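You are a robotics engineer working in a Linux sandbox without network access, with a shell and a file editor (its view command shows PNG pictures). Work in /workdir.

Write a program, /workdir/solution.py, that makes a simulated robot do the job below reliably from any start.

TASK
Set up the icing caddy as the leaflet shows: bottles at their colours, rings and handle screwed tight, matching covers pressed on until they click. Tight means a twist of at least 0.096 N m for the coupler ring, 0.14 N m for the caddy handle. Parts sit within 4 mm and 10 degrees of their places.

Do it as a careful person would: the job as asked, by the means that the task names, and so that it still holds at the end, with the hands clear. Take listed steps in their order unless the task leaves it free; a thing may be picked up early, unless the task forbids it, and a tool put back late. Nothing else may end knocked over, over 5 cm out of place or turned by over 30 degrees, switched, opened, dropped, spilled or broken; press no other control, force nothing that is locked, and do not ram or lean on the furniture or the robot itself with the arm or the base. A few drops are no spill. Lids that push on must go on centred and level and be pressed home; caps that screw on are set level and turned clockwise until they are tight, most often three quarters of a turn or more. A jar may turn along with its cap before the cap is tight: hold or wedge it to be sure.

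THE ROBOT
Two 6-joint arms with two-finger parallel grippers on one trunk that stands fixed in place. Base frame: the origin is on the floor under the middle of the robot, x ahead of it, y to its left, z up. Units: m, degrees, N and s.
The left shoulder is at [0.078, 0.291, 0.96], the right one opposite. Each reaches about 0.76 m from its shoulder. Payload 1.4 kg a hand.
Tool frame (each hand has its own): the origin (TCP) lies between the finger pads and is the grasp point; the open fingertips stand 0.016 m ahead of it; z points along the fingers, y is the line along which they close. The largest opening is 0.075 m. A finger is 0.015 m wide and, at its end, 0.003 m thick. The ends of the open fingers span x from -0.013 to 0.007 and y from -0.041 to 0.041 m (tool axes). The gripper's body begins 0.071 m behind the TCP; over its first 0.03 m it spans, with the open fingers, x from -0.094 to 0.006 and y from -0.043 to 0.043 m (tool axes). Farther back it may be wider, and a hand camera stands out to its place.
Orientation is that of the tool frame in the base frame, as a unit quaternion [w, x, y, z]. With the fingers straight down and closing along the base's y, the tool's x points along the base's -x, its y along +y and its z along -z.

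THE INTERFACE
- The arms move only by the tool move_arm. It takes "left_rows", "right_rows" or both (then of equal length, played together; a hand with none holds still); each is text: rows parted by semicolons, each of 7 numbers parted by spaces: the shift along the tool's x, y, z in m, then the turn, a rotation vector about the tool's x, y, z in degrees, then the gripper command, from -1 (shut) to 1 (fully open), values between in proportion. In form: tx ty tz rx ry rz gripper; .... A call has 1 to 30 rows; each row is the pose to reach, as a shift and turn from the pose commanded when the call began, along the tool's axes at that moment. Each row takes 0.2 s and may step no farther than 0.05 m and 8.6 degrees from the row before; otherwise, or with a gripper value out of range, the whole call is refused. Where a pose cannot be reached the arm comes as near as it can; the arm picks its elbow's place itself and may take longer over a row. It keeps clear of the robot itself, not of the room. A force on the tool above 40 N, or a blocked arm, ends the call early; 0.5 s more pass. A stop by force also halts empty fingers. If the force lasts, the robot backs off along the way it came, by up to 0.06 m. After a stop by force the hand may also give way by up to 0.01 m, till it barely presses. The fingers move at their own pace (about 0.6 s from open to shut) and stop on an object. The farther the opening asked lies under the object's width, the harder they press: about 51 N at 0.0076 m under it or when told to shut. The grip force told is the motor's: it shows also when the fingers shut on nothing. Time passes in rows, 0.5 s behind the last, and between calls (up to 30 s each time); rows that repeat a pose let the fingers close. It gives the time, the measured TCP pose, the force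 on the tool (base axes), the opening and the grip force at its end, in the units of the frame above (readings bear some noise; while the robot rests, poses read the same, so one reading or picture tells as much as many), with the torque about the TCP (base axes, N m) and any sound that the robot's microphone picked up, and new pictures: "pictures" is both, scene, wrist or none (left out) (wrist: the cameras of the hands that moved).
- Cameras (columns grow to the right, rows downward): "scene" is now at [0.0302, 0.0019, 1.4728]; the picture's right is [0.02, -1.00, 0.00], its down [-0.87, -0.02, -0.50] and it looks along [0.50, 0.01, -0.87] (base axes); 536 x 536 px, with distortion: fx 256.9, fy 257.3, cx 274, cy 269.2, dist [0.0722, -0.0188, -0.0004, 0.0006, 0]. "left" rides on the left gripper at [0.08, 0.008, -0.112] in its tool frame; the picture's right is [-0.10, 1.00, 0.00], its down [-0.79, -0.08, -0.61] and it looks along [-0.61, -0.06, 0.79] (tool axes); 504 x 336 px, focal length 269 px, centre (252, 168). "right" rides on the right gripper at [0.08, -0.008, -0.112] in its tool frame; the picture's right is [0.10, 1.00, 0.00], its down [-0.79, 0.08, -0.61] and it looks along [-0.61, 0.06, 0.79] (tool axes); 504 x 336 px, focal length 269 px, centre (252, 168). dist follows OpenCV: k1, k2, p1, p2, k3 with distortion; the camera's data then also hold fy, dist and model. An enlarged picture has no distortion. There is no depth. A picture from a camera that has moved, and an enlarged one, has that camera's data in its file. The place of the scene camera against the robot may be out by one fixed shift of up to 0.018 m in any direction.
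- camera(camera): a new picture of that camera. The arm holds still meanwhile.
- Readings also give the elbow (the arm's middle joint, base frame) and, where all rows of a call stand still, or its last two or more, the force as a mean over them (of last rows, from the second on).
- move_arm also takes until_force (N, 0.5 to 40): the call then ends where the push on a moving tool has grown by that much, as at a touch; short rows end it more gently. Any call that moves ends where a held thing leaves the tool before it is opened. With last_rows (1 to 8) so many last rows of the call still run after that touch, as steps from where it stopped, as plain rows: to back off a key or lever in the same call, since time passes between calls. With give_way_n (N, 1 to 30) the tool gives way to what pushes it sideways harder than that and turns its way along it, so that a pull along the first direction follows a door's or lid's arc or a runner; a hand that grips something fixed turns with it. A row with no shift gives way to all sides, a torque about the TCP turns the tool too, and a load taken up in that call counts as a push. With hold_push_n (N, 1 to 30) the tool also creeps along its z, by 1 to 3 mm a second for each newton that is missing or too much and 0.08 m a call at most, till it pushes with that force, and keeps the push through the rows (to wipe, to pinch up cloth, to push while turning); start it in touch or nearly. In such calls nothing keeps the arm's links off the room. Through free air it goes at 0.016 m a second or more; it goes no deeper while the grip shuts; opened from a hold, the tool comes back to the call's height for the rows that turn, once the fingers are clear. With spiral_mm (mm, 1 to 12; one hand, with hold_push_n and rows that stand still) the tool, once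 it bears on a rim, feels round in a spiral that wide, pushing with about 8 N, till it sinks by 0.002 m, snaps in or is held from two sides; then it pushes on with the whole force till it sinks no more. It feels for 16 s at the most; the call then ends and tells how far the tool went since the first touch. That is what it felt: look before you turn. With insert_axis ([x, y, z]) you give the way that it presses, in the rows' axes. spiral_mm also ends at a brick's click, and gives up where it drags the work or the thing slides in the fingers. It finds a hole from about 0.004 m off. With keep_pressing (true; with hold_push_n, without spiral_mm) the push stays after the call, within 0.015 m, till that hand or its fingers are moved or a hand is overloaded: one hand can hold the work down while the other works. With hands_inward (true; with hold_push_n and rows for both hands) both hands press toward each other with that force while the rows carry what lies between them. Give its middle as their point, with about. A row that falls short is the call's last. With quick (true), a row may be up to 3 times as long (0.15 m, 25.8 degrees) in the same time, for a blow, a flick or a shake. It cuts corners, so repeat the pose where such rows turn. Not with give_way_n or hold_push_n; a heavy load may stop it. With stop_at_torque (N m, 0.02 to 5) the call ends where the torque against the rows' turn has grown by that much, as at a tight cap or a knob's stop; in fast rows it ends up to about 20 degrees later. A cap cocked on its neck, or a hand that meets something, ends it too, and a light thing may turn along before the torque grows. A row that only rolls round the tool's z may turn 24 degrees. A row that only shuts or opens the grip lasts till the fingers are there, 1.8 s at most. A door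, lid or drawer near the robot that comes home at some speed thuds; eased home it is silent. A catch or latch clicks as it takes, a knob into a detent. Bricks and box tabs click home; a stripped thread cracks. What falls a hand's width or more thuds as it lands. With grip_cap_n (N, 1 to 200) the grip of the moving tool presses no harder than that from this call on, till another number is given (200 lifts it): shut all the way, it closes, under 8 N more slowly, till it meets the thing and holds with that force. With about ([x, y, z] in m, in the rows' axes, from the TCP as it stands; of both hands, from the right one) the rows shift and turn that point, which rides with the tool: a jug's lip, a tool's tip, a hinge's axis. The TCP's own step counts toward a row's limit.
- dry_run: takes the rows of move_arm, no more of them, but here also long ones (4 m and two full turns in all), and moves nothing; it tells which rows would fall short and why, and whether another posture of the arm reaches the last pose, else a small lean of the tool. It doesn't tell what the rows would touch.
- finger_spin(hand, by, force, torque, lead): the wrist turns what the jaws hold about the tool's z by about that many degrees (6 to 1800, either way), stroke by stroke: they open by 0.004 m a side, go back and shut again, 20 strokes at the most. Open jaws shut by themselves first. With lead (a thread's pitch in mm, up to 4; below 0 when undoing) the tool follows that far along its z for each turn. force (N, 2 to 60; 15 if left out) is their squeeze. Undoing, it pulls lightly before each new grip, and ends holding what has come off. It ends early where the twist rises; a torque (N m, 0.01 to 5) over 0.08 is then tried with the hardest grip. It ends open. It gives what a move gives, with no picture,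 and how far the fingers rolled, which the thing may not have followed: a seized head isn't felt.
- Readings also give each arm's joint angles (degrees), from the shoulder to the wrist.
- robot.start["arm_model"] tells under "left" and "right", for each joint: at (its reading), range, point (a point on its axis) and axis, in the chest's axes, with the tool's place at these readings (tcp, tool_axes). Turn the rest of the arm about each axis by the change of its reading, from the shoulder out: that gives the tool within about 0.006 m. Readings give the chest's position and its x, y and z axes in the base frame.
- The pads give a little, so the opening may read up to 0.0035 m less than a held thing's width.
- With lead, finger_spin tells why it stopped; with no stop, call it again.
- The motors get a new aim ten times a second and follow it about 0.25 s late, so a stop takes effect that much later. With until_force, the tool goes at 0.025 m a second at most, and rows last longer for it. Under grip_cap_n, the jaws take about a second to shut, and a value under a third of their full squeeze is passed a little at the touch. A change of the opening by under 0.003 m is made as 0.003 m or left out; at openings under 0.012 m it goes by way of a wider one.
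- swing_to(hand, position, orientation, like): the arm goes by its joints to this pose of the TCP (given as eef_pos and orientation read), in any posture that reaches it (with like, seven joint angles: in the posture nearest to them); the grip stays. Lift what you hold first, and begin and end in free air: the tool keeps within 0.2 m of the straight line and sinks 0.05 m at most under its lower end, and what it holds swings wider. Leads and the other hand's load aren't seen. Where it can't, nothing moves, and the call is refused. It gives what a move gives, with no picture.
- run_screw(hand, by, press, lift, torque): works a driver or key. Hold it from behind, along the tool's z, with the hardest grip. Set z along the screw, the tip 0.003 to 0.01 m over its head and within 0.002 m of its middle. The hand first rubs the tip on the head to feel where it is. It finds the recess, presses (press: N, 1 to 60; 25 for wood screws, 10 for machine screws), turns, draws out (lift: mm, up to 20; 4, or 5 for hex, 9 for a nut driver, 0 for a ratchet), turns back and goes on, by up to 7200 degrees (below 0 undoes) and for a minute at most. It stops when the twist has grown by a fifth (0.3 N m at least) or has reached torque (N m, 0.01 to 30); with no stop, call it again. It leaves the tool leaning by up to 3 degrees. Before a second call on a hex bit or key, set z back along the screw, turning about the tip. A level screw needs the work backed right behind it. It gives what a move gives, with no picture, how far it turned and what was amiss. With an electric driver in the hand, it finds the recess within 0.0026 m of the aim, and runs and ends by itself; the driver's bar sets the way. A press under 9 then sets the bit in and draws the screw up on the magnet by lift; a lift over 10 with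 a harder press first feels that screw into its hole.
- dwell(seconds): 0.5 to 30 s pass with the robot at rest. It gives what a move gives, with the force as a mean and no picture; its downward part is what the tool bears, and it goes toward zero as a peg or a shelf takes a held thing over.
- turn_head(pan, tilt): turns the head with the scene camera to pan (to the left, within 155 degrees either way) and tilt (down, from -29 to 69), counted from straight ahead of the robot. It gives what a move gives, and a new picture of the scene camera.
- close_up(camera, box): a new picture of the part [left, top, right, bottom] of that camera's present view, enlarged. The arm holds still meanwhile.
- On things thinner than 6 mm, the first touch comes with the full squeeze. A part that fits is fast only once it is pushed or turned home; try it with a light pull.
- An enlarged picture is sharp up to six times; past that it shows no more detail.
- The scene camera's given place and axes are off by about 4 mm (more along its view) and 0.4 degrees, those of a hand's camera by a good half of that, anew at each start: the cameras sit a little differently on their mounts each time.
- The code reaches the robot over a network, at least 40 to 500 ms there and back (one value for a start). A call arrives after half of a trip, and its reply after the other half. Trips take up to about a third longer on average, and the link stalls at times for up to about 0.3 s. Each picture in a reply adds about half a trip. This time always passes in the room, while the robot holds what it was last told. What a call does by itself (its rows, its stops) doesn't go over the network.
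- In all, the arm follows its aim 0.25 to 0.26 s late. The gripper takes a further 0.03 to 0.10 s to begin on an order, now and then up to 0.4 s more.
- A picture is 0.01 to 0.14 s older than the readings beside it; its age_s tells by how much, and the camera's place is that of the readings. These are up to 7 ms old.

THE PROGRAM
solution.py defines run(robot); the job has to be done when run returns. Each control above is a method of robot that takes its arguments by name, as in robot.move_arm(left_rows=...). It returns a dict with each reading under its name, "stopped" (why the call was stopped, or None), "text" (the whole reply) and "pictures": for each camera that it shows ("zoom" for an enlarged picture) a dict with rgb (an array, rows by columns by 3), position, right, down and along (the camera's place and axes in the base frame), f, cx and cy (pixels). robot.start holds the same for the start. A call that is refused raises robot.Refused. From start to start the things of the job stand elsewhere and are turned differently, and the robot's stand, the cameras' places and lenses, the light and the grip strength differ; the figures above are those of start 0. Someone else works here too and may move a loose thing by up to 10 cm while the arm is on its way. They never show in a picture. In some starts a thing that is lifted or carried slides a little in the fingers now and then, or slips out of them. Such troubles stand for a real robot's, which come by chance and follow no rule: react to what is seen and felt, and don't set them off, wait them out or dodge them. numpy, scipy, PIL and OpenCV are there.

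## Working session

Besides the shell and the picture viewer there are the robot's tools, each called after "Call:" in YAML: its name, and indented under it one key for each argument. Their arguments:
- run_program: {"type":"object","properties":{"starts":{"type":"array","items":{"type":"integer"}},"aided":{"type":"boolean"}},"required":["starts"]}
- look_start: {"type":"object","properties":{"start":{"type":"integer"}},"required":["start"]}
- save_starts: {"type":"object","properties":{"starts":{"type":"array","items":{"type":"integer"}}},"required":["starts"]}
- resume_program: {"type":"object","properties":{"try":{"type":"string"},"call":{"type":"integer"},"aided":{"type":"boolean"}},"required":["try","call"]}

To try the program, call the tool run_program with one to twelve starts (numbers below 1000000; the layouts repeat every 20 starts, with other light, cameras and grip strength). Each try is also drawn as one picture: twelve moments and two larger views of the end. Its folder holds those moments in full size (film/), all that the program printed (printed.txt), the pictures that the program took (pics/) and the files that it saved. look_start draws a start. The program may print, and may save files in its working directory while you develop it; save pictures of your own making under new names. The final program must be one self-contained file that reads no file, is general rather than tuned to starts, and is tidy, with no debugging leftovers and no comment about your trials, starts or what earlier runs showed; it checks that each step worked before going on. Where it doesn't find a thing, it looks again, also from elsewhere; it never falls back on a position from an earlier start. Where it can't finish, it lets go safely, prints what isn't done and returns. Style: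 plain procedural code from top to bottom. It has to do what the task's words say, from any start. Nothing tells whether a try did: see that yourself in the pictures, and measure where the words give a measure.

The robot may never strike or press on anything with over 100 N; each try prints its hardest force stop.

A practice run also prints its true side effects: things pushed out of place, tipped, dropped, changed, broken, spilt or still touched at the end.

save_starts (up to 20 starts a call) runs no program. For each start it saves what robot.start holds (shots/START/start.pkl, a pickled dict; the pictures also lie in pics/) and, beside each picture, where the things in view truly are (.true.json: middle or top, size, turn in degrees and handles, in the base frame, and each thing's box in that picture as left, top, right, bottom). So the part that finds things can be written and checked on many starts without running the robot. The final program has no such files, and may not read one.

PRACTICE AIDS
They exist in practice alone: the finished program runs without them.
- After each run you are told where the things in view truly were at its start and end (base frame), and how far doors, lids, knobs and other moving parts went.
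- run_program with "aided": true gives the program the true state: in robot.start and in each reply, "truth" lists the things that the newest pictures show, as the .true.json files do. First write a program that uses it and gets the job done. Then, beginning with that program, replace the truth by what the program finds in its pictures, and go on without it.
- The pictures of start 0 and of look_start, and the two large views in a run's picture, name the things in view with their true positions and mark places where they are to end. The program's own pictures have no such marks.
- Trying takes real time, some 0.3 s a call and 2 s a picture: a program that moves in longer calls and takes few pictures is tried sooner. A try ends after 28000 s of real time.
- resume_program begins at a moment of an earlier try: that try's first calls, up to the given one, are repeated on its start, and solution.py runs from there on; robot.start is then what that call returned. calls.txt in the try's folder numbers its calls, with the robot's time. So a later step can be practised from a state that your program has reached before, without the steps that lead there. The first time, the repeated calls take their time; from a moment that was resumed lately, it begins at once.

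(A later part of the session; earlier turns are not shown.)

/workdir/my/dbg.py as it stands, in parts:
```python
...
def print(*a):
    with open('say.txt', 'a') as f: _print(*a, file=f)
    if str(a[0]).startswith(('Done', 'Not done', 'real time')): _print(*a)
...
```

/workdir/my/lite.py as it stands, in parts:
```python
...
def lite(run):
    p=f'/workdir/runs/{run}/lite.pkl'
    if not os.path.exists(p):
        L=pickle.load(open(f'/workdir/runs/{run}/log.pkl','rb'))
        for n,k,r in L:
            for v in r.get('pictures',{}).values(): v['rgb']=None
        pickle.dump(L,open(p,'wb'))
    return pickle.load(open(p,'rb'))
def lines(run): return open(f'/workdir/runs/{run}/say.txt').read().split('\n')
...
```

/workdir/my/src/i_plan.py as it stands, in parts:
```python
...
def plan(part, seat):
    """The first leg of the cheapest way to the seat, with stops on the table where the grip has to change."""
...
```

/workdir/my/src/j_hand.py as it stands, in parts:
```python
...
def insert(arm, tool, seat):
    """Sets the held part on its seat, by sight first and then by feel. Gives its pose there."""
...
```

```bash
cd /workdir && sed -n 819,962p runs/030_start16/say.txt | cut -c1-190
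```

```text
=== CHECKPOINT 1148 cover red t 2669
[1151]   caddy 0.78 306 [-0.05 -0.05 -0.  ] -0.03
[1154] PLAN red cover right 50 4.4 1 [-14.  66.  59.  60.  51.  78.] [35. 31. 89.  8. 94.  3.]
[1158]   part red cover 0.77 90 [-2.74 -2.3  -0.86] [ 0.43 -0.03  0.62]
[1160]   reach 1 [-0.76  1.26  0.25] 0.43
[1161]   width 30.0 31.0
[1165]   held 0.75 67 1 [ 1.56 -0.29  1.2 ] [ 0.1  -0.35 -0.12]
[1165]   seat 0.65 93 [ 2.35 -0.75  0.54]
[1167]   reach 1 [-0.46 -0.2   0.49] 0.32
[1168]   held 0.69 60 1 [-0.39  0.13  0.76] [ 0.13  1.48 -0.16]
[1168]   seat 0.64 93 [ 1.15 -0.87  0.77]
[1171]   reach 2 [-0.01 -0.63  0.87] 0.44
[1172]   lower 25.7 0 [ 0.46  0.4  25.91]
[1173]   lower 0.0 1.5 [-0.52 -1.17 -1.18]
[1174]   lower 0.0 8 [ 0.08 -0.73 -4.6 ]
[1175]   lower 0.0 12 [-1.83 -0.22 -6.53]
  [1176] heard snap
[1176]   lower 0.0 16 [-2.84 -1.08 -8.78]
[1177]   lower 0.0 1 [ 0.59  0.5  -2.76]
[1180]   seat 0.57 105 [-0.58 -1.3   1.19]
[1180]   sits right 0.75 73 [ 2.82  1.39 -2.8 ] 0.2
[1183]   seat 0.74 146 [-0.86 -0.83  0.71]
[1183]   sits scene 0.81 102 [ 0.24 -0.18 -1.41] 0.2
[1183]    TRUTH [([0.516, 0.021, 0.899], -149.0, 0)] believed [516.  12. 915.]
=== CHECKPOINT 1183 cover yellow t 2772
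[1184]   caddy 0.78 306 [-0.04 -0.01 -0.  ] 0.01
[1187] PLAN yellow cover right 130 9.9 2 [ 16.  52.  78.   9.  73. -20.] [ 48.  55.  72.  12.  82. -10.]
[1191]   part yellow cover 0.71 118 [ 1.87  0.31 -1.93] [-0.66  0.77 -0.41]
[1194]   reach 2 [-2.61 -2.19 -1.08] 0.58
[1195]   width 29.4 31.0
[1199]   held 0.74 104 1 [ 0.54 -0.16 -0.18] [-0.02  0.31 -0.07]
[1201]   reach 1 [ 0.21 -0.75  0.02] 0.29
[1202]   put [-0.96 -0.41  1.34]
=== CHECKPOINT 1206 cover yellow t 2838
[1209]   caddy 0.79 306 [-0.01 -0.1  -0.  ] -0.01
[1211] PLAN yellow cover left 60 4.6 1 [ 5. 55. 78. 58. 63. 63.] [40. 33. 95. -9. 99.  5.]
[1215]   part yellow cover 0.83 71 [-2.85  0.62  0.02] [-1.09  0.63 -0.45]
[1217]   reach 1 [ 0.27 -0.57 -1.02] 0.09
[1218]   width 29.7 31.0
[1222]   held 0.86 53 1 [1.06 0.24 1.2 ] [ 0.13 -0.26 -0.27]
[1222]   seat 0.71 61 [ 1.26  1.04 -0.32]
[1225]   reach 2 [-0.29  0.13 -1.75] 0.57
[1226]   held 0.86 53 1 [-0.02  0.05  0.02] [ 0.03 -0.07 -0.07]
[1226]   seat 0.64 80 [-0.63  2.2   0.85]
[1229]   reach 2 [ 0.01 -1.22 -1.28] 0.36
[1230]   lower 25.7 0 [ 0.93  0.39 26.83]
[1231]   lower 0.0 1.5 [-0.33  0.83 -2.93]
[1232]   lower 0.0 8 [-0.87  0.76 -5.54]
[1233]   lower 0.0 12 [-3.08  0.72 -7.93]
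[1234]   lower 0.0 16 [-3.66  1.73 -9.58]
[1235]   lower 0.0 20 [ -5.12   3.82 -13.62]
  [1236] STOP stopped in row 21 (left hand): the arm was blocked; the commanded pose is now the measured one []
  [1236] heard snap
Setback: the left hand was stopped.
=== CHECKPOINT 1237 cover yellow t 2939
[1241]   held 0.38 91 7 [-6.22  0.59 -2.84] [-0.1   6.92  0.09]
Setback: something is in the way of the left hand.
=== CHECKPOINT 1243 cover yellow t 2967
  [1245] STOP stopped in row 17 (left hand): the held thing left the tool; the commanded pose is now the measured one []
Setback: the yellow cover slipped out of the fingers.
=== CHECKPOINT 1246 cover yellow t 2980
[1250]   caddy 0.54 460 [-3.38  5.02  0.  ] -3.5
[1259] search yellow cover 0 False
[1260]   seat 0.24 135 [-0.97  0.32 -0.68]
[1260]   sits scene 0.2 103 [-1.28  0.21 -0.99] 0.8
[1263] around yellow cover 0
[1267] around yellow cover 0
[1270] around yellow cover 0
[1272] around yellow cover 0
[1277] around yellow cover 0
[1280] around yellow cover 0
[1283] around yellow cover 0
[1286] around yellow cover 0
[1289] around yellow cover 0
[1292] around yellow cover 0
[1296] around yellow cover 0
[1299] around yellow cover 0
Setback: the yellow cover was not found.
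=== CHECKPOINT 1299 cover green t 3119
[1303]   caddy 0.66 303 [ 0.07 -0.04 -0.  ] 0.01
[1311] search yellow cover 0 False
[1311] PLAN green cover right -40 5.4 1 [ -4.  43. 102. -14.  80.  -9.] [  57.   39.   82.   47.  128. -109.]
[1315]   part green cover 0.73 89 [ 1.71 -2.67 -2.04] [-0.04  0.22 -0.06]
[1318]   reach 2 [0.45 0.45 0.41] 0.44
[1319]   width 29.4 31.0
[1324]   held 0.77 76 1 [ 0.8  -0.2  -0.02] [ 0.    0.72 -0.02]
[1324]   seat 0.39 78 [-0.01  0.74 -0.2 ]
[1327]   reach 2 [0.73 1.4  1.06] 0.37
[1328]   held 0.75 76 1 [-0.05  0.    0.12] [0.01 0.14 0.01]
[1328]   seat 0.41 63 [-0.7  -0.81 -0.07]
[1331]   reach 2 [-0.59 -0.3  -0.27] 0.71
[1332]   lower 25.7 0 [ 0.17 -1.43 25.63]
[1333]   lower 0.0 1.5 [ 3.21 -5.87 13.69]
[1334]   lower 0.0 4 [ 2.82 -5.99 12.64]
[1335]   lower 36.7 0 [ 0.04 -0.44 37.83]
[1336]   held 0.77 76 1 [-0.07  0.02  0.14] [0.07 0.14 0.06]
[1336]   seat 0.4 55 [-1.06  0.83 -0.07]
[1337]   reach 0 [ 0.02  0.91 -0.64] 0.5
[1338]   held 0.75 76 1 [ 0.07  0.   -0.09] [0.01 0.11 0.01]
[1338]   seat 0.45 48 [-1.14  0.2   0.03]
[1339]   reach 0 [-0.37 -0.15  0.28] 0.68
[1340]   lower 25.7 0 [ 0.87 -1.6  25.64]
[1341]   lower 0.0 1.5 [-1.11 -4.83  6.5 ]
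[1342]   lower 0.0 4 [-2.23 -4.8   5.06]
[1344]   lower 36.7 0 [ 0.51 -0.06 37.95]
[1345]   held 0.74 76 1 [-0.06 -0.01  0.1 ] [0.03 0.1  0.02]
[1345]   seat 0.32 36 [0.68 0.08 0.08]
[1346]   reach 0 [ 0.12 -0.08  0.76] 0.65
[1347]   held 0.74 76 1 [ 0.03 -0.02 -0.1 ] [-0.01 -0.26 -0.01]
[1347]   seat 0.41 62 [-0.35  0.67 -0.09]
[1348]   reach 0 [-0.48 -0.65 -0.34] 0.68
[1349]   lower 25.7 0 [ 0.61 -1.39 26.28]
[1350]   lower 0.0 1.5 [-3.49 -6.77  5.61]
[1351]   lower 0.0 4 [-4.23 -6.9   4.38]
[1353]   lower 36.7 0 [ 0.62 -0.08 36.04]
[1354]   held 0.74 76 1 [ 0.05 -0.   -0.02] [0.06 0.13 0.05]
[1354]   seat 0.44 58 [-0.22  1.13  0.15]
[1357]   reach 2 [-0.19 -0.42  0.15] 0.32
[1358]   held 0.73 76 1 [-0.01  0.01  0.02] [-0.02  0.16 -0.01]
[1358]   seat 0.47 63 [-0.41 -0.15 -0.19]
[1359]   reach 0 [-0.38  0.39 -0.63] 0.53
[1360]   lower 25.7 0 [-1.42 -0.73 26.07]
[1361]   lower 0.0 1.5 [-4.4  -6.97  4.26]
[1362]   lower 0.0 4 [-5.19 -7.02  3.41]
[1364]   lower 36.7 0 [-0.43  0.28 37.15]
[1365]   held 0.74 76 1 [ 0.07  0.01 -0.07] [-0.01 -0.19 -0.01]
[1365]   seat 0.44 61 [-0.78 -0.48 -0.11]
[1368]   reach 2 [0.03 0.17 1.03] 0.39
[1369]   held 0.73 76 1 [-0.05 -0.    0.09] [0.   0.08 0.  ]
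[1369]   seat 0.44 49 [-0.69 -0.02 -0.13]
[1370]   reach 0 [-0.43 -0.05  0.44] 0.42
[1371]   lower 25.7 0 [ 0.02  0.26 25.7 ]
[1372]   lower 0.0 1.5 [-3.47 -5.68  3.7 ]
[1373]   lower 0.0 4 [-4.24 -5.28  2.78]
[1374]   lower 0.0 8 [-4.89 -5.56  1.56]
[1375]   lower 0.0 12 [-6.75 -6.16  0.12]
[1376]   lower 0.0 16 [-12.14  -9.93  -2.52]
[1377]   lower 0.0 20 [-14.3  -12.35  -4.41]
[1378]   lower 0.0 24 [-17.35 -15.91  -7.87]
[1379]   lower 0.0 28 [-19.03 -18.25 -13.26]
[1380]   lower 0.0 32 [-19.03 -18.9  -14.22]
[1381]   lower 0.0 1 [-2.71 -6.45  3.58]
Setback: the green cover does not click.
=== CHECKPOINT 1381 cover green t 3386
```

```bash
cd /workdir && for r in runs/030_start*; do echo == $r; awk '/CHECKPOINT/{k=$4} k=="cover" && (/PLAN/ || /lower 0.0 ([89]|[1-3][0-9])/ || /click|Setback/)' $r/say.txt | cut -c1-110 | sed 's/  */ /g' | head -24; done | head -230
```

```text
== runs/030_start1
== runs/030_start11
[1213] PLAN red cover right 180 9.8 2 [ -7. 57. 75. 3. 77. -15.] [-17. 30. 114. 34. 90. -17.]
[1245] PLAN red cover right 60 4.5 1 [-39. 45. 102. 51. 67. 48.] [ 30. 25. 109. -15. 90. 0.]
[1265] lower 0.0 8 [-1.15 -0.94 -3.28]
[1266] lower 0.0 12 [-3.44 -0.89 -5.84]
[1267] lower 0.0 16 [-4.14 -1.55 -7.4 ]
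[1268] lower 0.0 20 [ -6.53 -3.24 -10.88]
[1269] lower 0.0 24 [ -8.42 -4.22 -17.35]
[1286] PLAN yellow cover right -40 15.2 2 [ 9. 69. 48. 35. 45. -35.] [ 59. 49. 96. -16. 89. -1.]
[1310] PLAN yellow cover left 60 4.7 1 [ 45. 38. 117. 32. 119. -70.] [ 43. 43. 80. -3. 101. 6.]
[1328] lower 0.0 8 [-1.08 1.59 -3.69]
[1329] lower 0.0 12 [-2.19 3.36 -6.27]
[1330] lower 0.0 16 [-2.24 3.54 -7.56]
[1331] lower 0.0 20 [ -4.25 5.55 -12.1 ]
[1340] PLAN green cover right 40 3.1 1 [ -8. 40. 101. -2. 94. 5.] [ 36. 20. 102. 16. 94. 5.]
[1358] lower 0.0 8 [-1.07 0.26 -3.1 ]
[1359] lower 0.0 12 [-2.03 -1.22 -4.28]
[1360] lower 0.0 16 [-3.12 -2.18 -5.71]
[1361] lower 0.0 20 [-4.6 -3.29 -8.26]
[1371] PLAN blue cover right -40 5.0 1 [ 7. 42. 105. -16. 103. 11.] [ 6. 29. 98. 46. 50. 98.]
[1390] lower 0.0 8 [-0.73 -0.81 -2.28]
[1391] lower 0.0 12 [-0.95 -2.08 -3.84]
== runs/030_start13
[1027] PLAN red cover right 40 3.1 1 [ 3. 36. 107. -4. 92. 2.] [35. 38. 74. 27. 93. 4.]
[1045] lower 0.0 8 [-0.25 -0.1 -3.78]
[1046] lower 0.0 12 [-1.45 -1.04 -5.88]
[1047] lower 0.0 16 [-2.89 -1.23 -8.06]
[1058] PLAN yellow cover right -50 7.3 1 [14. 46. 89. 5. 81. 13.] [ 8. 45. 77. 46. 40. 103.]
Setback: the yellow cover does not go on its seat.
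[1149] PLAN yellow cover left 60 4.5 1 [ 57. 44. 105. 46. 119. -58.] [ 41. 31. 97. -10. 100. 5.]
Setback: the yellow cover lies the other way round.
[1160] PLAN yellow cover left 70 6.6 1 [ 17. 30. 119. 33. 75. 77.] [ 47. 33. 103. -24. 119. 12.]
[1180] lower 0.0 8 [-2.1 0.76 -5.31]
[1181] lower 0.0 12 [-2.74 2.53 -8.13]
[1182] lower 0.0 16 [ -4.8 2.46 -10.62]
[1183] lower 0.0 20 [ -7.77 4.42 -15.31]
[1193] PLAN green cover right 50 4.6 1 [-16. 71. 49. 57. 51. 92.] [ 39. 17. 111. 1. 85. -4.]
[1211] lower 0.0 8 [-1.83 -0.95 -4.41]
[1212] lower 0.0 12 [-3.43 -1.58 -6.63]
[1213] lower 0.0 16 [-3.86 -2.34 -8.15]
[1214] lower 0.0 20 [ -6.24 -3.9 -11.79]
[1215] lower 0.0 24 [ -7.43 -4.4 -15.81]
[1226] PLAN blue cover right 180 10.1 2 [12. 41. 94. 14. 89. 0.] [-3. 37. 97. 44. 89. -3.]
[1248] PLAN blue cover right 60 4.9 1 [ 18. 42. 103. 44. 119. -69.] [ 21. 8. 128. -12. 57. -22.]
[1267] lower 0.0 8 [-1.82 -1.24 -3.54]
[1268] lower 0.0 12 [-3.41 -1.75 -5.49]
[1269] lower 0.0 16 [-4.27 -2.17 -6.92]
== runs/030_start16
[1154] PLAN red cover right 50 4.4 1 [-14. 66. 59. 60. 51. 78.] [35. 31. 89. 8. 94. 3.]
[1174] lower 0.0 8 [ 0.08 -0.73 -4.6 ]
[1175] lower 0.0 12 [-1.83 -0.22 -6.53]
[1176] lower 0.0 16 [-2.84 -1.08 -8.78]
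[1187] PLAN yellow cover right 130 9.9 2 [ 16. 52. 78. 9. 73. -20.] [ 48. 55. 72. 12. 82. -10.]
[1211] PLAN yellow cover left 60 4.6 1 [ 5. 55. 78. 58. 63. 63.] [40. 33. 95. -9. 99. 5.]
[1232] lower 0.0 8 [-0.87 0.76 -5.54]
[1233] lower 0.0 12 [-3.08 0.72 -7.93]
[1234] lower 0.0 16 [-3.66 1.73 -9.58]
[1235] lower 0.0 20 [ -5.12 3.82 -13.62]
Setback: the left hand was stopped.
Setback: something is in the way of the left hand.
Setback: the yellow cover slipped out of the fingers.
Setback: the yellow cover was not found.
[1311] PLAN green cover right -40 5.4 1 [ -4. 43. 102. -14. 80. -9.] [ 57. 39. 82. 47. 128. -109.]
[1374] lower 0.0 8 [-4.89 -5.56 1.56]
[1375] lower 0.0 12 [-6.75 -6.16 0.12]
[1376] lower 0.0 16 [-12.14 -9.93 -2.52]
[1377] lower 0.0 20 [-14.3 -12.35 -4.41]
[1378] lower 0.0 24 [-17.35 -15.91 -7.87]
[1379] lower 0.0 28 [-19.03 -18.25 -13.26]
[1380] lower 0.0 32 [-19.03 -18.9 -14.22]
Setback: the green cover does not click.
[1402] PLAN green cover left 60 4.7 1 [ 54. 42. 107. 42. 117. -62.] [ 42. 11. 127. -17. 110. 12.]
== runs/030_start17
== runs/030_start19
[1042] PLAN red cover right 180 9.9 2 [ 1. 55. 79. 2. 72. -21.] [-10. 27. 119. 32. 90. -10.]
[1065] PLAN red cover right 60 4.5 1 [-34. 40. 113. 43. 65. 53.] [ 36. 28. 104. -13. 95. 3.]
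[1085] lower 0.0 8 [-1.41 -1.62 -3.78]
[1086] lower 0.0 12 [-3.9 -1.31 -7.33]
[1096] PLAN yellow cover right 90 10.2 2 [ 13. 68. 47. 33. 108. 28.] [ -3. 34. 103. 36. 89. -2.]
[1117] PLAN yellow cover right 60 4.6 1 [ 19. 44. 101. 45. 118. -69.] [ 26. 20. 116. -18. 86. -2.]
[1135] lower 0.0 8 [-2.86 -1.19 -3.52]
[1136] lower 0.0 12 [-4.17 -1.87 -5.92]
[1137] lower 0.0 16 [-5.28 -3.37 -8.3 ]
[1147] PLAN green cover right 40 3.1 1 [ -5. 37. 106. -5. 87. -4.] [39. 24. 97. 18. 86. -4.]
[1164] lower 0.0 8 [-1.17 0.44 -4.34]
[1165] lower 0.0 12 [-2.74 -0.44 -6.04]
[1166] lower 0.0 16 [-4.08 -0.7 -7.33]
[1167] lower 0.0 20 [-3.59 -2.28 -9.73]
[1176] PLAN blue cover right 40 3.1 1 [ 8. 38. 104. -3. 86. -5.] [ 32. 14. 111. 14. 91. 2.]
[1194] lower 0.0 8 [-0.56 -0.49 -4.04]
[1195] lower 0.0 12 [-1.94 -0.62 -5.54]
[1196] lower 0.0 16 [-3.03 -1.28 -7.63]
== runs/030_start26
[1257] PLAN red cover right -40 5.7 1 [-4. 48. 90. -6. 85. -4.] [ 15. 47. 68. 50. 51. 110.]
Setback: something is in the way of the right hand.
[1295] PLAN red cover left 50 4.2 1 [ 46. 39. 119. 32. 125. -70.] [36. 33. 88. 8. 94. 4.]
Setback: the red cover lies the other way round.
[1305] PLAN red cover left 70 6.7 1 [ -3. 29. 125. 22. 65. 55.] [ 37. 29. 112. -32. 96. 2.]
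[1326] lower 0.0 8 [ 0.3 0.44 -3.81]
[1327] lower 0.0 12 [-2.03 1.77 -6.78]
[1328] lower 0.0 16 [-3.89 1.77 -9.05]
[1339] PLAN yellow cover right -40 5.3 1 [ 1. 48. 90. 6. 51. -42.] [ 5. 45. 70. 59. 50. 97.]
[1358] lower 0.0 8 [-0.88 -0.6 -3.58]
[1359] lower 0.0 12 [-1.73 -0.2 -4.6 ]
[1360] lower 0.0 16 [-2.27 -0.83 -6.04]
[1369] PLAN green cover right -50 6.4 1 [ 5. 61. 57. 51. 129. 74.] [ 56. 39. 87. 48. 139. -96.]
[1392] lower 0.0 8 [-1.15 0.59 -2.22]
[1393] lower 0.0 12 [-1.51 0. -3.51]
[1394] lower 0.0 16 [-2.44 0.96 -4.78]
[1404] PLAN blue cover right 70 6.2 1 [ 13. 49. 83. 41. 109. -106.] [ 44. 11. 132. -19. 144. 30.]
[1424] lower 0.0 8 [-0.96 0.27 -2.75]
[1425] lower 0.0 12 [-2.62 0.82 -4.39]
[1426] lower 0.0 16 [-2.28 -0.34 -6.05]
== runs/030_start27
[1047] PLAN red cover right 40 3.3 1 [ 8. 36. 106. -4. 86. -5.] [39. 47. 60. 32. 86. -5.]
[1064] lower 0.0 8 [-0.79 -0.89 -4.45]
[1065] lower 0.0 12 [-2.66 -1.25 -6.31]
[1066] lower 0.0 16 [-2.93 -3.1 -7.87]
[1067] lower 0.0 20 [-4.23 -2.37 -9.81]
[1068] lower 0.0 24 [ -5.64 -3.62 -13.61]
[1078] PLAN yellow cover right -40 5.5 1 [ 13. 47. 93. -8. 70. -18.] [ 18. 45. 71. 48. 52. 113.]
[1098] lower 0.0 8 [-0.12 -0.53 -2.67]
[1099] lower 0.0 12 [-1.79 -0.23 -4.16]
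[1100] lower 0.0 16 [-1.27 -2.19 -5.68]
[1101] lower 0.0 20 [-1.96 -1.37 -7.58]
[1111] PLAN green cover right 40 3.1 1 [ 3. 35. 108. -5. 92. 2.] [46. 31. 85. 22. 90. 0.]
[1129] lower 0.0 8 [-1.47 -0.26 -4.02]
[1130] lower 0.0 12 [-3.34 -0.62 -5.73]
[1131] lower 0.0 16 [-3.46 -1.45 -8.02]
[1140] PLAN blue cover right 40 3.1 1 [ 16. 39. 102. -2. 91. 1.] [ 37. 19. 103. 17. 85. -6.]
[1161] lower 0.0 8 [-1.32 0.33 -3.85]
[1162] lower 0.0 12 [-3.22 -0.79 -5.59]
[1163] lower 0.0 16 [-4.2 -0.95 -6.88]
[1164] lower 0.0 20 [-4.2 -2.6 -8.03]
[1165] lower 0.0 24 [ -7.54 -1.51 -11.16]
== runs/030_start29
[1008] PLAN red cover right 90 12.3 2 [ 2. 74. 38. 32. 69. -25.] [ -2. 32. 107. 30. 89. -2.]
[1030] PLAN red cover right 60 4.6 1 [ 18. 45. 98. 46. 118. -69.] [ 35. 29. 102. -12. 95. 2.]
[1048] lower 0.0 8 [-2.01 -0.79 -3.39]
[1049] lower 0.0 12 [-3.74 -2.33 -5.97]
[1050] lower 0.0 16 [-3.88 -3.02 -7.76]
[1051] lower 0.0 20 [ -6.09 -4.31 -11.83]
[1062] PLAN yellow cover right -90 9.8 2 [14. 61. 63. 14. 87. -4.] [ -9. 33. 111. 40. 90. -9.]
[1084] PLAN yellow cover right 60 4.5 1 [-33. 40. 111. 43. 65. 54.] [ 25. 21. 114. -17. 86. -3.]
[1102] lower 0.0 8 [-1.29 -1.04 -3.82]
[1103] lower 0.0 12 [-2.87 -1.67 -6.25]
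[1104] lower 0.0 16 [-4.08 -1.17 -7.54]
[1105] lower 0.0 20 [ -5.55 -3.85 -12.22]
[1115] PLAN green cover right 60 6.5 1 [ 14. 65. 57. 53. 122. -69.] [ 38. 16. 121. -18. 84. -4.]
[1135] lower 0.0 8 [-1.59 0.04 -3.47]
[1136] lower 0.0 12 [-3. -1.89 -6.11]
[1137] lower 0.0 16 [-4.03 -2.06 -8.17]
[1146] PLAN blue cover right 70 7.4 1 [-4. 66. 51. 55. 66. 66.] [ 14. 17. 125. -17. 35. -32.]
[1166] lower 0.0 8 [-0.84 -0.33 -3.46]
[1167] lower 0.0 12 [-2.13 -0.67 -4.98]
[1168] lower 0.0 16 [-2.17 -1.11 -7.12]
== runs/030_start34
== runs/030_start4
== runs/030_start5
[1077] PLAN red cover right 60 5.0 1 [ 7. 61. 66. 43. 118. -108.] [ 30. 22. 113. -16. 90. 0.]
[1097] lower 0.0 8 [-1.77 -1.23 -3.38]
[1098] lower 0.0 12 [-3.75 -2.1 -7.09]
[1115] PLAN yellow cover right -70 8.6 1 [13. 61. 55. 39. 78. 14.] [ 0. 52. 79. 47. 20. 90.]
[1145] lower 0.0 8 [-1.28 0.49 -3.94]
[1146] lower 0.0 12 [-1.67 0.36 -5.36]
[1147] lower 0.0 16 [-1.37 0.63 -6.99]
[1157] PLAN green cover right 40 3.1 1 [ -9. 37. 106. -4. 94. 4.] [ 37. 17. 107. 15. 94. 5.]
[1176] lower 0.0 8 [-0.85 0.22 -3.45]
[1177] lower 0.0 12 [-2.53 -0.2 -5.2 ]
[1178] lower 0.0 16 [-3.16 -0.33 -7.09]
[1188] PLAN blue cover right 70 8.4 1 [ 11. 64. 60. 32. 101. -116.] [ 6. 13. 128. -7. 29. -41.]
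[1208] lower 0.0 8 [-0.57 -1.42 -2.79]
[1209] lower 0.0 12 [-1.35 -2.05 -4.64]
[1210] lower 0.0 16 [-2.1 -2.19 -6.49]
```

```bash
cd /workdir && cat my/lite.py tmp/t_l.py | head -60; cat my/ed.py
```

```text
import pickle,os,re,numpy as np
def lite(run):
    p=f'/workdir/runs/{run}/lite.pkl'
    if not os.path.exists(p):
        L=pickle.load(open(f'/workdir/runs/{run}/log.pkl','rb'))
        for n,k,r in L:
            for v in r.get('pictures',{}).values(): v['rgb']=None
        pickle.dump(L,open(p,'wb'))
    return pickle.load(open(p,'rb'))
def lines(run): return open(f'/workdir/runs/{run}/say.txt').read().split('\n')
def nums(s): return np.array([float(x) for x in re.findall(r'-?\d+\.?\d*(?:e-?\d+)?',s)])
import sys; sys.path.insert(0,'/workdir/my')
from lite import *
L=lite(sys.argv[1]); side=sys.argv[2]; nm=sys.argv[3]
for rng in sys.argv[4:]:
  a,b=map(int,rng.split('-'))
  for n in range(a,b+1):
    name,k,r=L[n]; T=[(t['centre'],t['tilt']) for t in r.get('truth') or [] if nm in t['name']] if r.get('pictures') else ''
    if side+'_eef_pos' in r: print(n,name,len(k.get(side+'_rows','').split(';')),round(r['t'],1),np.array(r[side+'_eef_pos'])*1e3,'w',r[side+'_gripper_width'],'g',r[side+'_grip_force'],'F',r[side+'_contact_force'],r['stopped'],r.get('heard',''),T)
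    else: print(n,name,T)
def sub(f,old,new,count=1):
    p='/workdir/my/src/'+f; s=open(p).read(); assert s.count(old)>=1,(f,old[:60]); assert count!=1 or s.count(old)==1,('many',f,old[:60])
    open(p,'w').write(s.replace(old,new))
def func(f,name,new):
    "replaces a top-level def"
    import re
    p='/workdir/my/src/'+f; s=open(p).read(); m=re.search(rf'^def {name}\(.*?(?=\n\n\n|\n*\Z)',s,re.S|re.M); assert m,name
    open(p,'w').write(s[:m.start()]+new.strip('\n')+s[m.end():])
```

```bash
cd /workdir && cat > tmp/t_press.py <<'E'
import sys; sys.path.insert(0,'/workdir/my')
from lite import *
import glob,os
np.set_printoptions(precision=1,suppress=True)
for run in sys.argv[1:]:
    L=lite(run); kind=None; side=None; out=[]
    for l in lines(run):
        if 'CHECKPOINT' in l: kind=l.split()[3]
        if 'PLAN' in l and kind=='cover':
            w=l.split(); side=w[4]; ang=w[5]
        m=re.match(r'\[(\d+)\]\s+lower 0.0 (\d+) ',l)
        if m and kind=='cover' and int(m[2])>=8:
            r=L[int(m[1])][2]
            if r.get('heard'): out.append(f"{side[0]}{ang} cmd {m[2]} F {np.array(r[side+'_contact_force'])} prev {np.array(L[int(m[1])-1][2][side+'_contact_force'])}")
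    print(run); print('  '+'\n  '.join(out))
E
python3 tmp/t_press.py 030_start{11,13,16,19,26,27,29,5}
```

```text
030_start11
  r60 cmd 24 F [ 1.6  1.8 20.5] prev [ 0.  -0.4 16.8]
  l60 cmd 20 F [-1.6  1.5 18.7] prev [-0.2  0.7 14.9]
  r40 cmd 20 F [ 1.3  0.5 17.3] prev [ 0.3  0.5 13.7]
  r-40 cmd 12 F [-0.1  0.3  9.3] prev [ 0.4 -0.3  6.6]
030_start13
  r40 cmd 16 F [-0.8  0.3 12.8] prev [ 0.3  0.6 11.7]
  l70 cmd 20 F [-0.5 -0.2 17.2] prev [ 0.3 -0.4 13.8]
  r50 cmd 24 F [ 0.3 -0.1 20.2] prev [ 0.3  1.4 17. ]
  r60 cmd 24 F [ 1.7  1.9 18.7] prev [ 1.2  0.7 17.1]
030_start16
  r50 cmd 16 F [ 0.3  0.4 13.5] prev [ 2.1  1.8 11. ]
  l60 cmd 20 F [ 0.3  0.  17.7] prev [ 0.7  0.9 12.5]
  r40 cmd 16 F [ 0.3  0.1 13.7] prev [ 0.3 -0.3 10.5]
030_start19
  r60 cmd 12 F [ 0.6 -0.2 10.1] prev [1.  0.2 7.1]
  r60 cmd 16 F [ 0.3  0.7 14.5] prev [ 0.7 -1.   9.6]
  r40 cmd 20 F [ 1.5 -0.1 16.4] prev [ 1.7  1.4 13.5]
  r40 cmd 16 F [ 1.9  0.4 12.3] prev [1.2 0.8 9.5]
030_start26
  l70 cmd 16 F [ 1.  -1.1 13. ] prev [ 0.7 -0.2  9.2]
  r-40 cmd 16 F [-1.4  0.3 13.8] prev [-2.6 -0.1  9.8]
  r-50 cmd 16 F [ 0.   1.5 13.9] prev [-0.1 -0.3 10.9]
  r70 cmd 16 F [-0.1  0.7 14.1] prev [1.5 0.1 9.8]
030_start27
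  r40 cmd 24 F [-1.2 -1.6 19.6] prev [-0.1  0.8 17.6]
  r-40 cmd 20 F [-1.6 -0.1 17. ] prev [-0.2 -0.7 14.5]
  r40 cmd 16 F [-0.4 -1.  12.7] prev [-1.5 -1.4  9.6]
  r40 cmd 24 F [ 0.5  0.7 21.1] prev [ 0.7  0.7 16.7]
030_start29
  r60 cmd 20 F [-0.6  0.2 16.8] prev [ 0.2 -0.7 13.6]
  r60 cmd 20 F [-0.5  0.5 18.6] prev [-0.1 -1.6 13.8]
  r60 cmd 16 F [ 1.1  0.  14.4] prev [1.2 0.2 9. ]
  r70 cmd 16 F [-0.1  0.1 14.1] prev [-0.8  0.3  9.6]
030_start5
  r60 cmd 12 F [ 1.   1.2 10.2] prev [-0.2  0.2  7. ]
  r-70 cmd 16 F [ 1.8  0.7 14. ] prev [ 0.7  0.2 10.6]
  r40 cmd 16 F [-0.2  0.3 14.9] prev [-1.1  0.   9. ]
  r70 cmd 16 F [ 0.2 -0.4 14. ] prev [ 0.8 -0.5  9.3]
```

```bash
cd /workdir && cat my/t_plan.py | head -30; cat my/build.sh; cat my/t_why.py; cat my/t_seq.py
```

```text
import sys; sys.path.insert(0,'/workdir/my')
from dev import *
np.set_printoptions(precision=1,suppress=True,linewidth=200)
ns=load(); globals().update({k:v for k,v in ns.items() if not k.startswith('__')})
def restore(run,n):
    state.__dict__.update(pickle.load(open(f'/workdir/runs/{run}/ck/{n}.pkl','rb')))
    for p in state.parts: p.shape=SHAPES[p.kind]; p.rises=0
if __name__=='__main__':
    restore(sys.argv[1],sys.argv[2]); kind,colour=sys.argv[3:5]
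    part=[p for p in state.parts if p.kind==kind and p.colour==colour][0]
    print(part.pose[:3,3]*1e3,part.pose[:3,2],'leaflet',state.leaflet.pose[:3,3]*1e3,np.degrees(turn_vector(state.leaflet.pose[:3,:3])))
    grips=grips_for(kind)
    for arm in state.arms:
        for label,things in (('free',None),('all',everything(part)),('no leaflet',everything(part,state.leaflet))):
            c,t=stances(arm,grips,part.pose,LIFT,things)
            print(arm.side,label,[(round(g.tool[2,3]*1e3),round(np.degrees(np.arctan2(g.tool[0,2],-g.tool[2,2]))),round(x,1)) for g,x in zip(grips,c.min(1)) if x<NEVER])
#!/bin/bash
# build.sh            -> final program; build.sh dbg -> with logging; build.sh x1 -> experiment my/x1.py with logging
cd /workdir
if [ -z "$1" ]; then cat my/src/*.py | grep -vE '^\s*(say|note|tell|checkpoint)\(' | sed -e :a -e '/^\n*$/{$d;N;ba' -e '}' > solution.py
elif [ "$1" = dbg ]; then cat my/src/*.py my/dbg.py > solution.py
else cat my/src/*.py my/$1.py my/dbg.py > solution.py; fi
python3 my/lint.py; wc -l solution.py
import sys; sys.path.insert(0,'/workdir/my')
from t_plan import *
for f in sys.argv[1:]:
    d,part,seat=pickle.load(open(f,'rb')); state.__dict__.update(d); grips=grips_for(part.kind); things=everything(part)
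    print(f[9:-4],apply(part.pose,part.shape.middle)*1e3,'axis az',round(np.degrees(np.arctan2(part.pose[1,2],part.pose[0,2]))),'tilt',round(np.degrees(tilt_of(part.pose))),'caddy y',round(state.caddy.pose[1,3]*1e3))
    for arm in state.arms:
        c,T=stances(arm,grips,part.pose,LIFT,None); call=taking_costs(arm,grips,part.pose,things)[0]; r,k=np.nonzero(c<NEVER); rows=[]
        for a,b in zip(r,k):
            g=grips[a]; t=T[a,b]; ways=np.array([t,shifted(t,UP*LIFT),backed(t,g.back)]); q=joints_for(arm,ways)[0]
            rooms={name(o):min(hand_room(ways,g.width+PLAY,[o],False).min(),gaps(wrist_skin(arm.sign,q)+arm.model[18:],[o],False).min()-.008) for o in things}; rooms['self']=arm_room(arm,q,[]).min()
            w=sorted(rooms,key=rooms.get); rows.append((rooms[w[0]],w[0],rooms[w[1]],w[1],np.degrees(q[0]).round()))
        rows.sort(key=lambda x:-x[0]); print('   ',arm.side,len(rows),'free',(call<NEVER).sum(),round(call.min(),1),[(round(a*1e3),b,round(c*1e3),d,q.astype(int).tolist()) for a,b,c,d,q in rows[:2]])
# plans the whole job offline from a first checkpoint, with ideal execution
import sys; sys.path.insert(0,'/workdir/my')
from t_plan import *
import os
log=[]; ns['say']=lambda *a: log.append(a)
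for run in sys.argv[1:]:
    restore(run,min(int(f[:-4]) for f in os.listdir(f'/workdir/runs/{run}/ck'))); out=[]; t=time.time()
    todo=steps()
    for kind,colour in todo:
        legs=[]
        try:
            for _ in range(5):
                part=min((p for p in state.parts if p.kind==kind and p.colour in (None,colour) and not p.seat and p.pose is not None),key=lambda p:(tilt_of(p.pose)>.3,p.pose[0,3]))
                seat=seat_for(kind,colour); leg=plan(part,seat); a=log[-1]; legs.append(f'{a[2][0]}{a[3]}'+(f'({a[4]:.0f})' if a[4]>7 else ''))
                arm=leg.arm; arm.width=leg.grip.width+.012; arm.motors=PARKED-arm.model[:6]
                route(arm,joints_for(arm,backed(leg.pick,leg.grip.back))[0])
                arm.motors=joints_for(arm,shifted(leg.pick,UP*LIFT))[0]-arm.model[:6]; arm.held=part; arm.grip=inverse(leg.pick)@part.pose; arm.width=leg.grip.width
                try: route(arm,joints_for(arm,shifted(leg.put,UP*(seat.lift if leg.last else LIFT)))[0])
                finally: arm.held=None
                part.pose=leg.frame
                if leg.last: break
            book(part,seat)
            if seat.thread:
                arm,grip,a,b=best_stroke(part); legs.append(f's{np.degrees(a-b):.0f}'); part.pose=shifted(part.pose,-UP*seat.thread.length)
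        except (Trouble,ValueError) as e:
            legs.append('FAIL '+str(e)); pickle.dump(({k:v for k,v in state.__dict__.items()},part,seat),open(f'/workdir/tmp/fail_{run[9:]}_{kind}_{colour}.pkl','wb')); book(part,seat)
        out.append(kind[:2]+':'+','.join(legs))
    print(run,round(time.time()-t),*out,flush=True)
```

```bash
cd /workdir && cat > tmp/t_w.py <<'E'
import sys; sys.path.insert(0,'/workdir/my')
from lite import *
import collections
d=collections.defaultdict(list)
for run in sys.argv[1:]:
    ls=lines(run); plan=None
    for i,l in enumerate(ls):
        if 'PLAN' in l: plan=l
        if 'SCREW' in l: plan=None
        if '  width' in l and plan:
            a,b=map(float,l.split()[-2:]); kind=[k for k in('brush','bottle','tip','ring','cover','handle') if k in plan][0]
            d[kind,b].append(round(a-b,1))
            if a-b>-0.3 or a-b<-2.6:
                print(run,plan[:60],a,b); print('     ',' | '.join(x[:70] for x in ls[i+1:i+3]))
for k,v in sorted(d.items()): print(k,len(v),np.percentile(v,[0,10,50,90,100]))
E
python3 tmp/t_w.py $(cd runs; ls -d 030_*)
```

```text
030_start11 [455] PLAN tip right -100 13.5 2 [  2.  22. 127.  20.  89.   25.8 23.6
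      [464]   held 0.66 77 1 [ 0.11  0.11 -0.22] [ 0.2  -1.02 -1.18] | [465]   reach 0 [ 0.76  0.6  -1.04] 0.12
030_start11 [531] PLAN ring right 30 4.8 1 [ 17.  35. 107.  10. 106.  28 37.1 37.4
      [541]   held 0.77 112 1 [ 0.21  0.38 -0.07] [-0.26  0.87  0.09] | [541]   seat 0.65 105 [ 1.03 -1.46  0.28]
030_start11 [712] PLAN ring right 30 4.6 1 [ 11.  37. 102.  21. 115.  52 37.1 37.4
      [723]   held 0.77 109 1 [-0.25  0.48  0.56] [-0.    0.77 -0.04] | [723]   seat 0.61 112 [-0.8   1.27 -0.36]
030_start11 [1046] PLAN ring right 20 4.4 1 [  0.  39.  97.  27. 105.  4 37.1 37.4
      [1056]   held 0.73 114 1 [-0.61  0.45  0.33] [ 0.04  1.12 -0.04] | [1056]   seat 0.7 142 [-0.66  1.04  0.11]
030_start11 [1400] PLAN handle right 60 3.7 1 [53. 48. 67.  3. 84. -4.]  30.7 30.6
      [1410]   held 0.69 112 1 [-0.05  0.23  0.32] [ 0.01 -0.43 -0.03] | [1414]   reach 2 [-1.17  0.5  -0.07] 0.52
030_start13 [311] PLAN tip right -110 13.9 2 [ 18.  31. 114.  34.  88.   26.4 23.6
      [321]   held 0.61 73 1 [ 0.04 -0.07  1.3 ] [ 0.27 -0.44 -0.65] | [322]   reach 0 [1.45 0.04 0.1 ] 0.09
030_start13 [373] PLAN ring right 40 4.9 1 [  3.  30. 119.   0. 119.  40 37.4 37.4
      [382]   held 0.75 100 1 [0.2  0.19 0.11] [ 0.05  0.85 -0.06] | [382]   seat 0.63 84 [ 1.17 -0.07  0.26]
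030_start13 [542] PLAN ring right 30 4.6 1 [  9.  33. 107.  18. 114.  49 37.2 37.4
      [553]   held 0.77 106 1 [0.65 0.19 0.35] [ 0.17  0.79 -0.11] | [553]   seat 0.66 110 [-0.09  0.52 -0.82]
030_start13 [1279] PLAN handle left 50 3.6 1 [ 15.  -5. 132.  12. 122.   30.4 30.6
      [1288]   held 0.79 110 1 [0.9  0.08 0.37] [-0.2   0.98  0.24] | [1292]   reach 2 [ 0.07 -0.94 -0.69] 0.22
030_start16 [670] PLAN ring right 30 4.6 1 [  0.  33. 108.  14. 111.  40 37.2 37.4
      [680]   held 0.71 113 1 [-0.46 -0.25  0.41] [0.01 0.55 0.03] | [680]   seat 0.56 104 [ 0.52 -0.11 -0.1 ]
030_start19 [303] PLAN tip right -110 13.6 2 [ 22.  36. 107.  38.  89.   26.0 23.6
      [312]   held 0.69 74 1 [ 1.15 -0.03 -0.34] [ 0.13  0.35 -0.19] | [313]   reach 0 [-1.31 -0.36 -0.44] 0.27
030_start19 [564] PLAN ring right 30 4.6 1 [  9.  35. 107.  18. 115.  50 37.2 37.4
      [574]   held 0.75 108 1 [0.66 0.15 0.32] [-0.05  0.78  0.02] | [574]   seat 0.7 100 [ 0.44  0.41 -0.2 ]
030_start19 [1203] PLAN handle left 50 3.6 1 [ 14.  -1. 130.  10. 122.   30.4 30.6
      [1212]   held 0.78 109 1 [1.56 0.06 0.43] [-0.68  1.15  0.83] | [1215]   reach 1 [-0.65 -0.36 -0.56] 0.3
030_start26 [520] PLAN tip right -100 13.5 2 [48. 53. 71. 50. 95. 47.] [ 25.9 23.6
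      [532]   held 0.69 83 1 [ 0.92  0.2  -2.51] [ 0.05 -0.73 -0.44] | [535]   reach 2 [1.35 0.89 0.45] 0.21
030_start26 [586] PLAN ring right 30 4.6 1 [  2.  33. 109.  14. 113.  43 37.1 37.4
      [595]   held 0.72 106 1 [-0.06  0.26 -0.38] [ 0.29  1.27 -0.19] | [595]   seat 0.59 127 [-0.07  0.75  0.73]
030_start26 [1436] PLAN handle left 50 3.7 1 [ 19.  -2. 131.   5. 115.   30.4 30.6
        [1444] STOP stopped in row 5 (left hand): the held thing left the to | Setback: the handle slipped out of the fingers.
030_start26 [1454] PLAN handle left 130 9.8 2 [12. 63. 60. 15. 84. -6.]  30.4 30.6
      [1466]   held 0.74 52 1 [ 2.64 -0.66  0.57] [-0.02  1.4  -0.07] | [1467]   reach 0 [-0.51  1.01 -1.32] 0.3
030_start26 [1477] PLAN handle right 50 4.7 1 [-28.  30. 138.  29.  57.  30.4 30.6
        [1486] STOP stopped in row 6 (right hand): the held thing left the t | Setback: the handle slipped out of the fingers.
030_start26 [1519] PLAN handle left 70 4.5 1 [32. 45. 89. 50. 79. 62.] [ 30.4 30.6
      [1531]   held 0.71 110 1 [ 0.63 -0.99  0.62] [ 0.17  0.55 -0.25] | [1535]   reach 2 [ 1.07 -1.14 -1.33] 0.45
030_start27 [324] PLAN tip right 140 15.5 2 [ 8. 72. 37. 38. 92. 11.] [  25.7 24.5
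      [336]   held 0.6 109 7 [-2.36  0.1  -0.32] [ 0.06 22.68  0.04] | [337]   reach 0 [-0.23 -0.35  0.84] 0.19
030_start27 [887] PLAN ring right 20 4.5 1 [ 28.  44.  86.  32. 104.  41 37.2 37.4
      [898]   held 0.75 121 1 [-0.01  0.5   0.16] [-0.33  1.18  0.11] | [898]   seat 0.71 139 [-0.6  -0.43  1.03]
030_start27 [1194] PLAN handle left 50 4.7 1 [-27.  42. 109.  27.  51.   30.4 30.6
      [1206]   held 0.76 108 1 [ 0.67  0.05 -0.57] [ 0.13  2.1  -0.15] | [1210]   reach 2 [-0.26 -0.49 -0.75] 0.36
030_start29 [348] PLAN ring right 40 4.9 1 [  4.  32. 116.   1. 119.  40 37.2 37.4
      [357]   held 0.76 97 1 [ 1.44  0.19 -0.07] [ 0.43  0.7  -0.38] | [357]   seat 0.73 78 [ 0.52 -1.35 -0.7 ]
030_start29 [520] PLAN ring right 30 4.6 1 [  9.  36. 104.  19. 114.  50 37.2 37.4
      [530]   held 0.8 104 1 [0.64 0.11 0.68] [ 0.18  0.35 -0.1 ] | [530]   seat 0.68 102 [ 0.58  0.46 -1.6 ]
030_start29 [1177] PLAN handle left 70 5.2 1 [ 17.  51.  78.  61.  95. - 30.5 30.6
      [1189]   held 0.8 109 1 [ 0.68 -0.02  0.28] [ 0.07  1.2  -0.39] | [1193]   reach 2 [-0.   -0.48 -0.11] 0.34
030_start29 [1251] PLAN handle left 50 5.3 1 [ 58.  60.  77.  74. 107. - 30.5 30.6
      [1262]   held 0.81 114 1 [ 2.43 -0.14 -3.12] [-0.03  2.38  0.12] | [1266]   reach 2 [ 0.32  0.42 -0.06] 0.52
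030_start4 [210] PLAN green bottle left 40 5.9 1 [ 21.  62.  51.  32. 1 40.8 41.0
      [222]   held 0.48 164 7 [-3.14 -1.45  2.23] [-0.99 -7.98  0.02] | [222]   seat 0.72 259 [-0.19 -0.89  0.88]
030_start5 [740] PLAN ring right 20 4.5 1 [ -2.  36. 101.  26. 104.  41 37.1 37.4
      [751]   held 0.74 116 1 [-0.6  -0.08 -0.29] [ 0.15  0.38 -0.05] | [751]   seat 0.68 144 [-1.71  1.21  1.08]
030_start5 [1218] PLAN handle left 60 8.7 1 [-23.  26. 141.  15.  57.   33.8 30.6
      [1231]   held 0.43 205 7 [  7.86   0.02 -11.52] [  0.15 -43.22  -0.06] | Setback: a move is out of reach.
('bottle', 41.0) 58 [-1.8 -1.8 -1.6 -1.4 -0.2]
('brush', 9.6) 12 [-1.   -0.89 -0.6  -0.6  -0.6 ]
('cover', 31.0) 38 [-2.   -1.53 -1.1  -0.87 -0.8 ]
('cover', 40.0) 6 [-0.9  -0.85 -0.7  -0.55 -0.5 ]
('handle', 15.0) 2 [-0.5  -0.48 -0.4  -0.32 -0.3 ]
('handle', 30.6) 11 [-0.2 -0.2 -0.2  0.1  3.2]
('ring', 37.4) 32 [-1.3  -1.19 -1.   -0.2   0.  ]
('tip', 23.6) 39 [-1.   -0.9  -0.7   0.04  2.8 ]
('tip', 24.5) 1 [1.2 1.2 1.2 1.2 1.2]
```

```bash
cd /workdir && for s in 1 34; do echo == $s; grep -E "CHECKPOINT|Setback|PLAN|search|STOP" runs/030_start$s/say.txt | cut -c1-120 | awk '!seen[substr($0,index($0," "))]++' | tail -32; done
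```

```text
== 1
[308] PLAN tip right 30 4.3 1 [  9.  23. 127.  -2.  94.   7.] [31. 44. 63. 41. 91.  1.]
=== CHECKPOINT 327 tip green t 881
Setback: no grip reaches the tip.
=== CHECKPOINT 337 tip green t 890
=== CHECKPOINT 343 tip green t 890
=== CHECKPOINT 349 tip green t 890
=== CHECKPOINT 355 tip green t 890
=== CHECKPOINT 361 tip blue t 890
=== CHECKPOINT 367 tip blue t 890
=== CHECKPOINT 373 tip blue t 890
=== CHECKPOINT 379 tip blue t 890
=== CHECKPOINT 385 tip blue t 890
=== CHECKPOINT 391 tip green t 890
=== CHECKPOINT 397 tip green t 890
=== CHECKPOINT 403 tip green t 890
=== CHECKPOINT 409 tip green t 890
=== CHECKPOINT 415 tip green t 890
=== CHECKPOINT 421 tip blue t 890
=== CHECKPOINT 427 tip blue t 890
=== CHECKPOINT 433 tip blue t 890
=== CHECKPOINT 439 tip blue t 890
=== CHECKPOINT 445 tip blue t 890
=== CHECKPOINT 451 tip green t 890
=== CHECKPOINT 457 tip green t 890
=== CHECKPOINT 463 tip green t 890
=== CHECKPOINT 469 tip green t 890
=== CHECKPOINT 475 tip green t 890
=== CHECKPOINT 481 tip blue t 890
=== CHECKPOINT 487 tip blue t 890
=== CHECKPOINT 493 tip blue t 890
=== CHECKPOINT 499 tip blue t 890
=== CHECKPOINT 505 tip blue t 890
== 34
[15] search ring 0.61 (array([ 0.48, -0.21,  0.77]), np.float64(0.0))
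=== CHECKPOINT 72 brush None t 221
[79] PLAN brush left 30 3.1 1 [  6.  34.  97.  20.  78. -21.] [48. 38. 88. 23. 91.  2.]
=== CHECKPOINT 97 bottle yellow t 280
[106] PLAN yellow bottle left 50 4.3 1 [  5.  49.  77.  46.  40. -82.] [ 50.  60.  58.  24. 126.  37.]
=== CHECKPOINT 128 bottle red t 357
[137] PLAN red bottle left -100 9.9 2 [ 38.  39. 101.  44.  82.  51.] [ 26.  21. 132.  29.  98. -63.]
=== CHECKPOINT 153 bottle red t 416
[163] PLAN red bottle left 60 5.2 1 [-22.  29. 134.  28.  59.  64.] [ 46.  41.  97. -10. 128.  27.]
=== CHECKPOINT 175 bottle red t 468
[190] PLAN red bottle left 40 3.3 1 [ 18.  42.  89.   9. 101.  13.] [ 41.  49.  74.  24. 115.  34.]
Setback: the red bottle does not go on its seat.
=== CHECKPOINT 255 bottle red t 713
[273] PLAN red bottle left 40 4.8 1 [ 18.  43.  88.  10. 102.  14.] [ 41.  49.  74.  24. 115.  34.]
=== CHECKPOINT 294 bottle blue t 814
Setback: no grip reaches the blue bottle.
=== CHECKPOINT 303 bottle blue t 820
=== CHECKPOINT 310 bottle blue t 820
=== CHECKPOINT 317 bottle blue t 820
=== CHECKPOINT 324 bottle blue t 820
=== CHECKPOINT 331 bottle green t 820
[338] PLAN green bottle left 30 3.3 1 [ 28.  43.  82.  26. 103.  25.] [ 38.  42.  81.  36.  66. -49.]
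=== CHECKPOINT 359 bottle blue t 896
=== CHECKPOINT 368 bottle blue t 903
=== CHECKPOINT 374 bottle blue t 903
=== CHECKPOINT 380 bottle blue t 903
=== CHECKPOINT 386 bottle blue t 903
=== CHECKPOINT 392 bottle blue t 903
=== CHECKPOINT 398 bottle blue t 903
=== CHECKPOINT 404 bottle blue t 903
=== CHECKPOINT 410 bottle blue t 903
=== CHECKPOINT 416 bottle blue t 903
```

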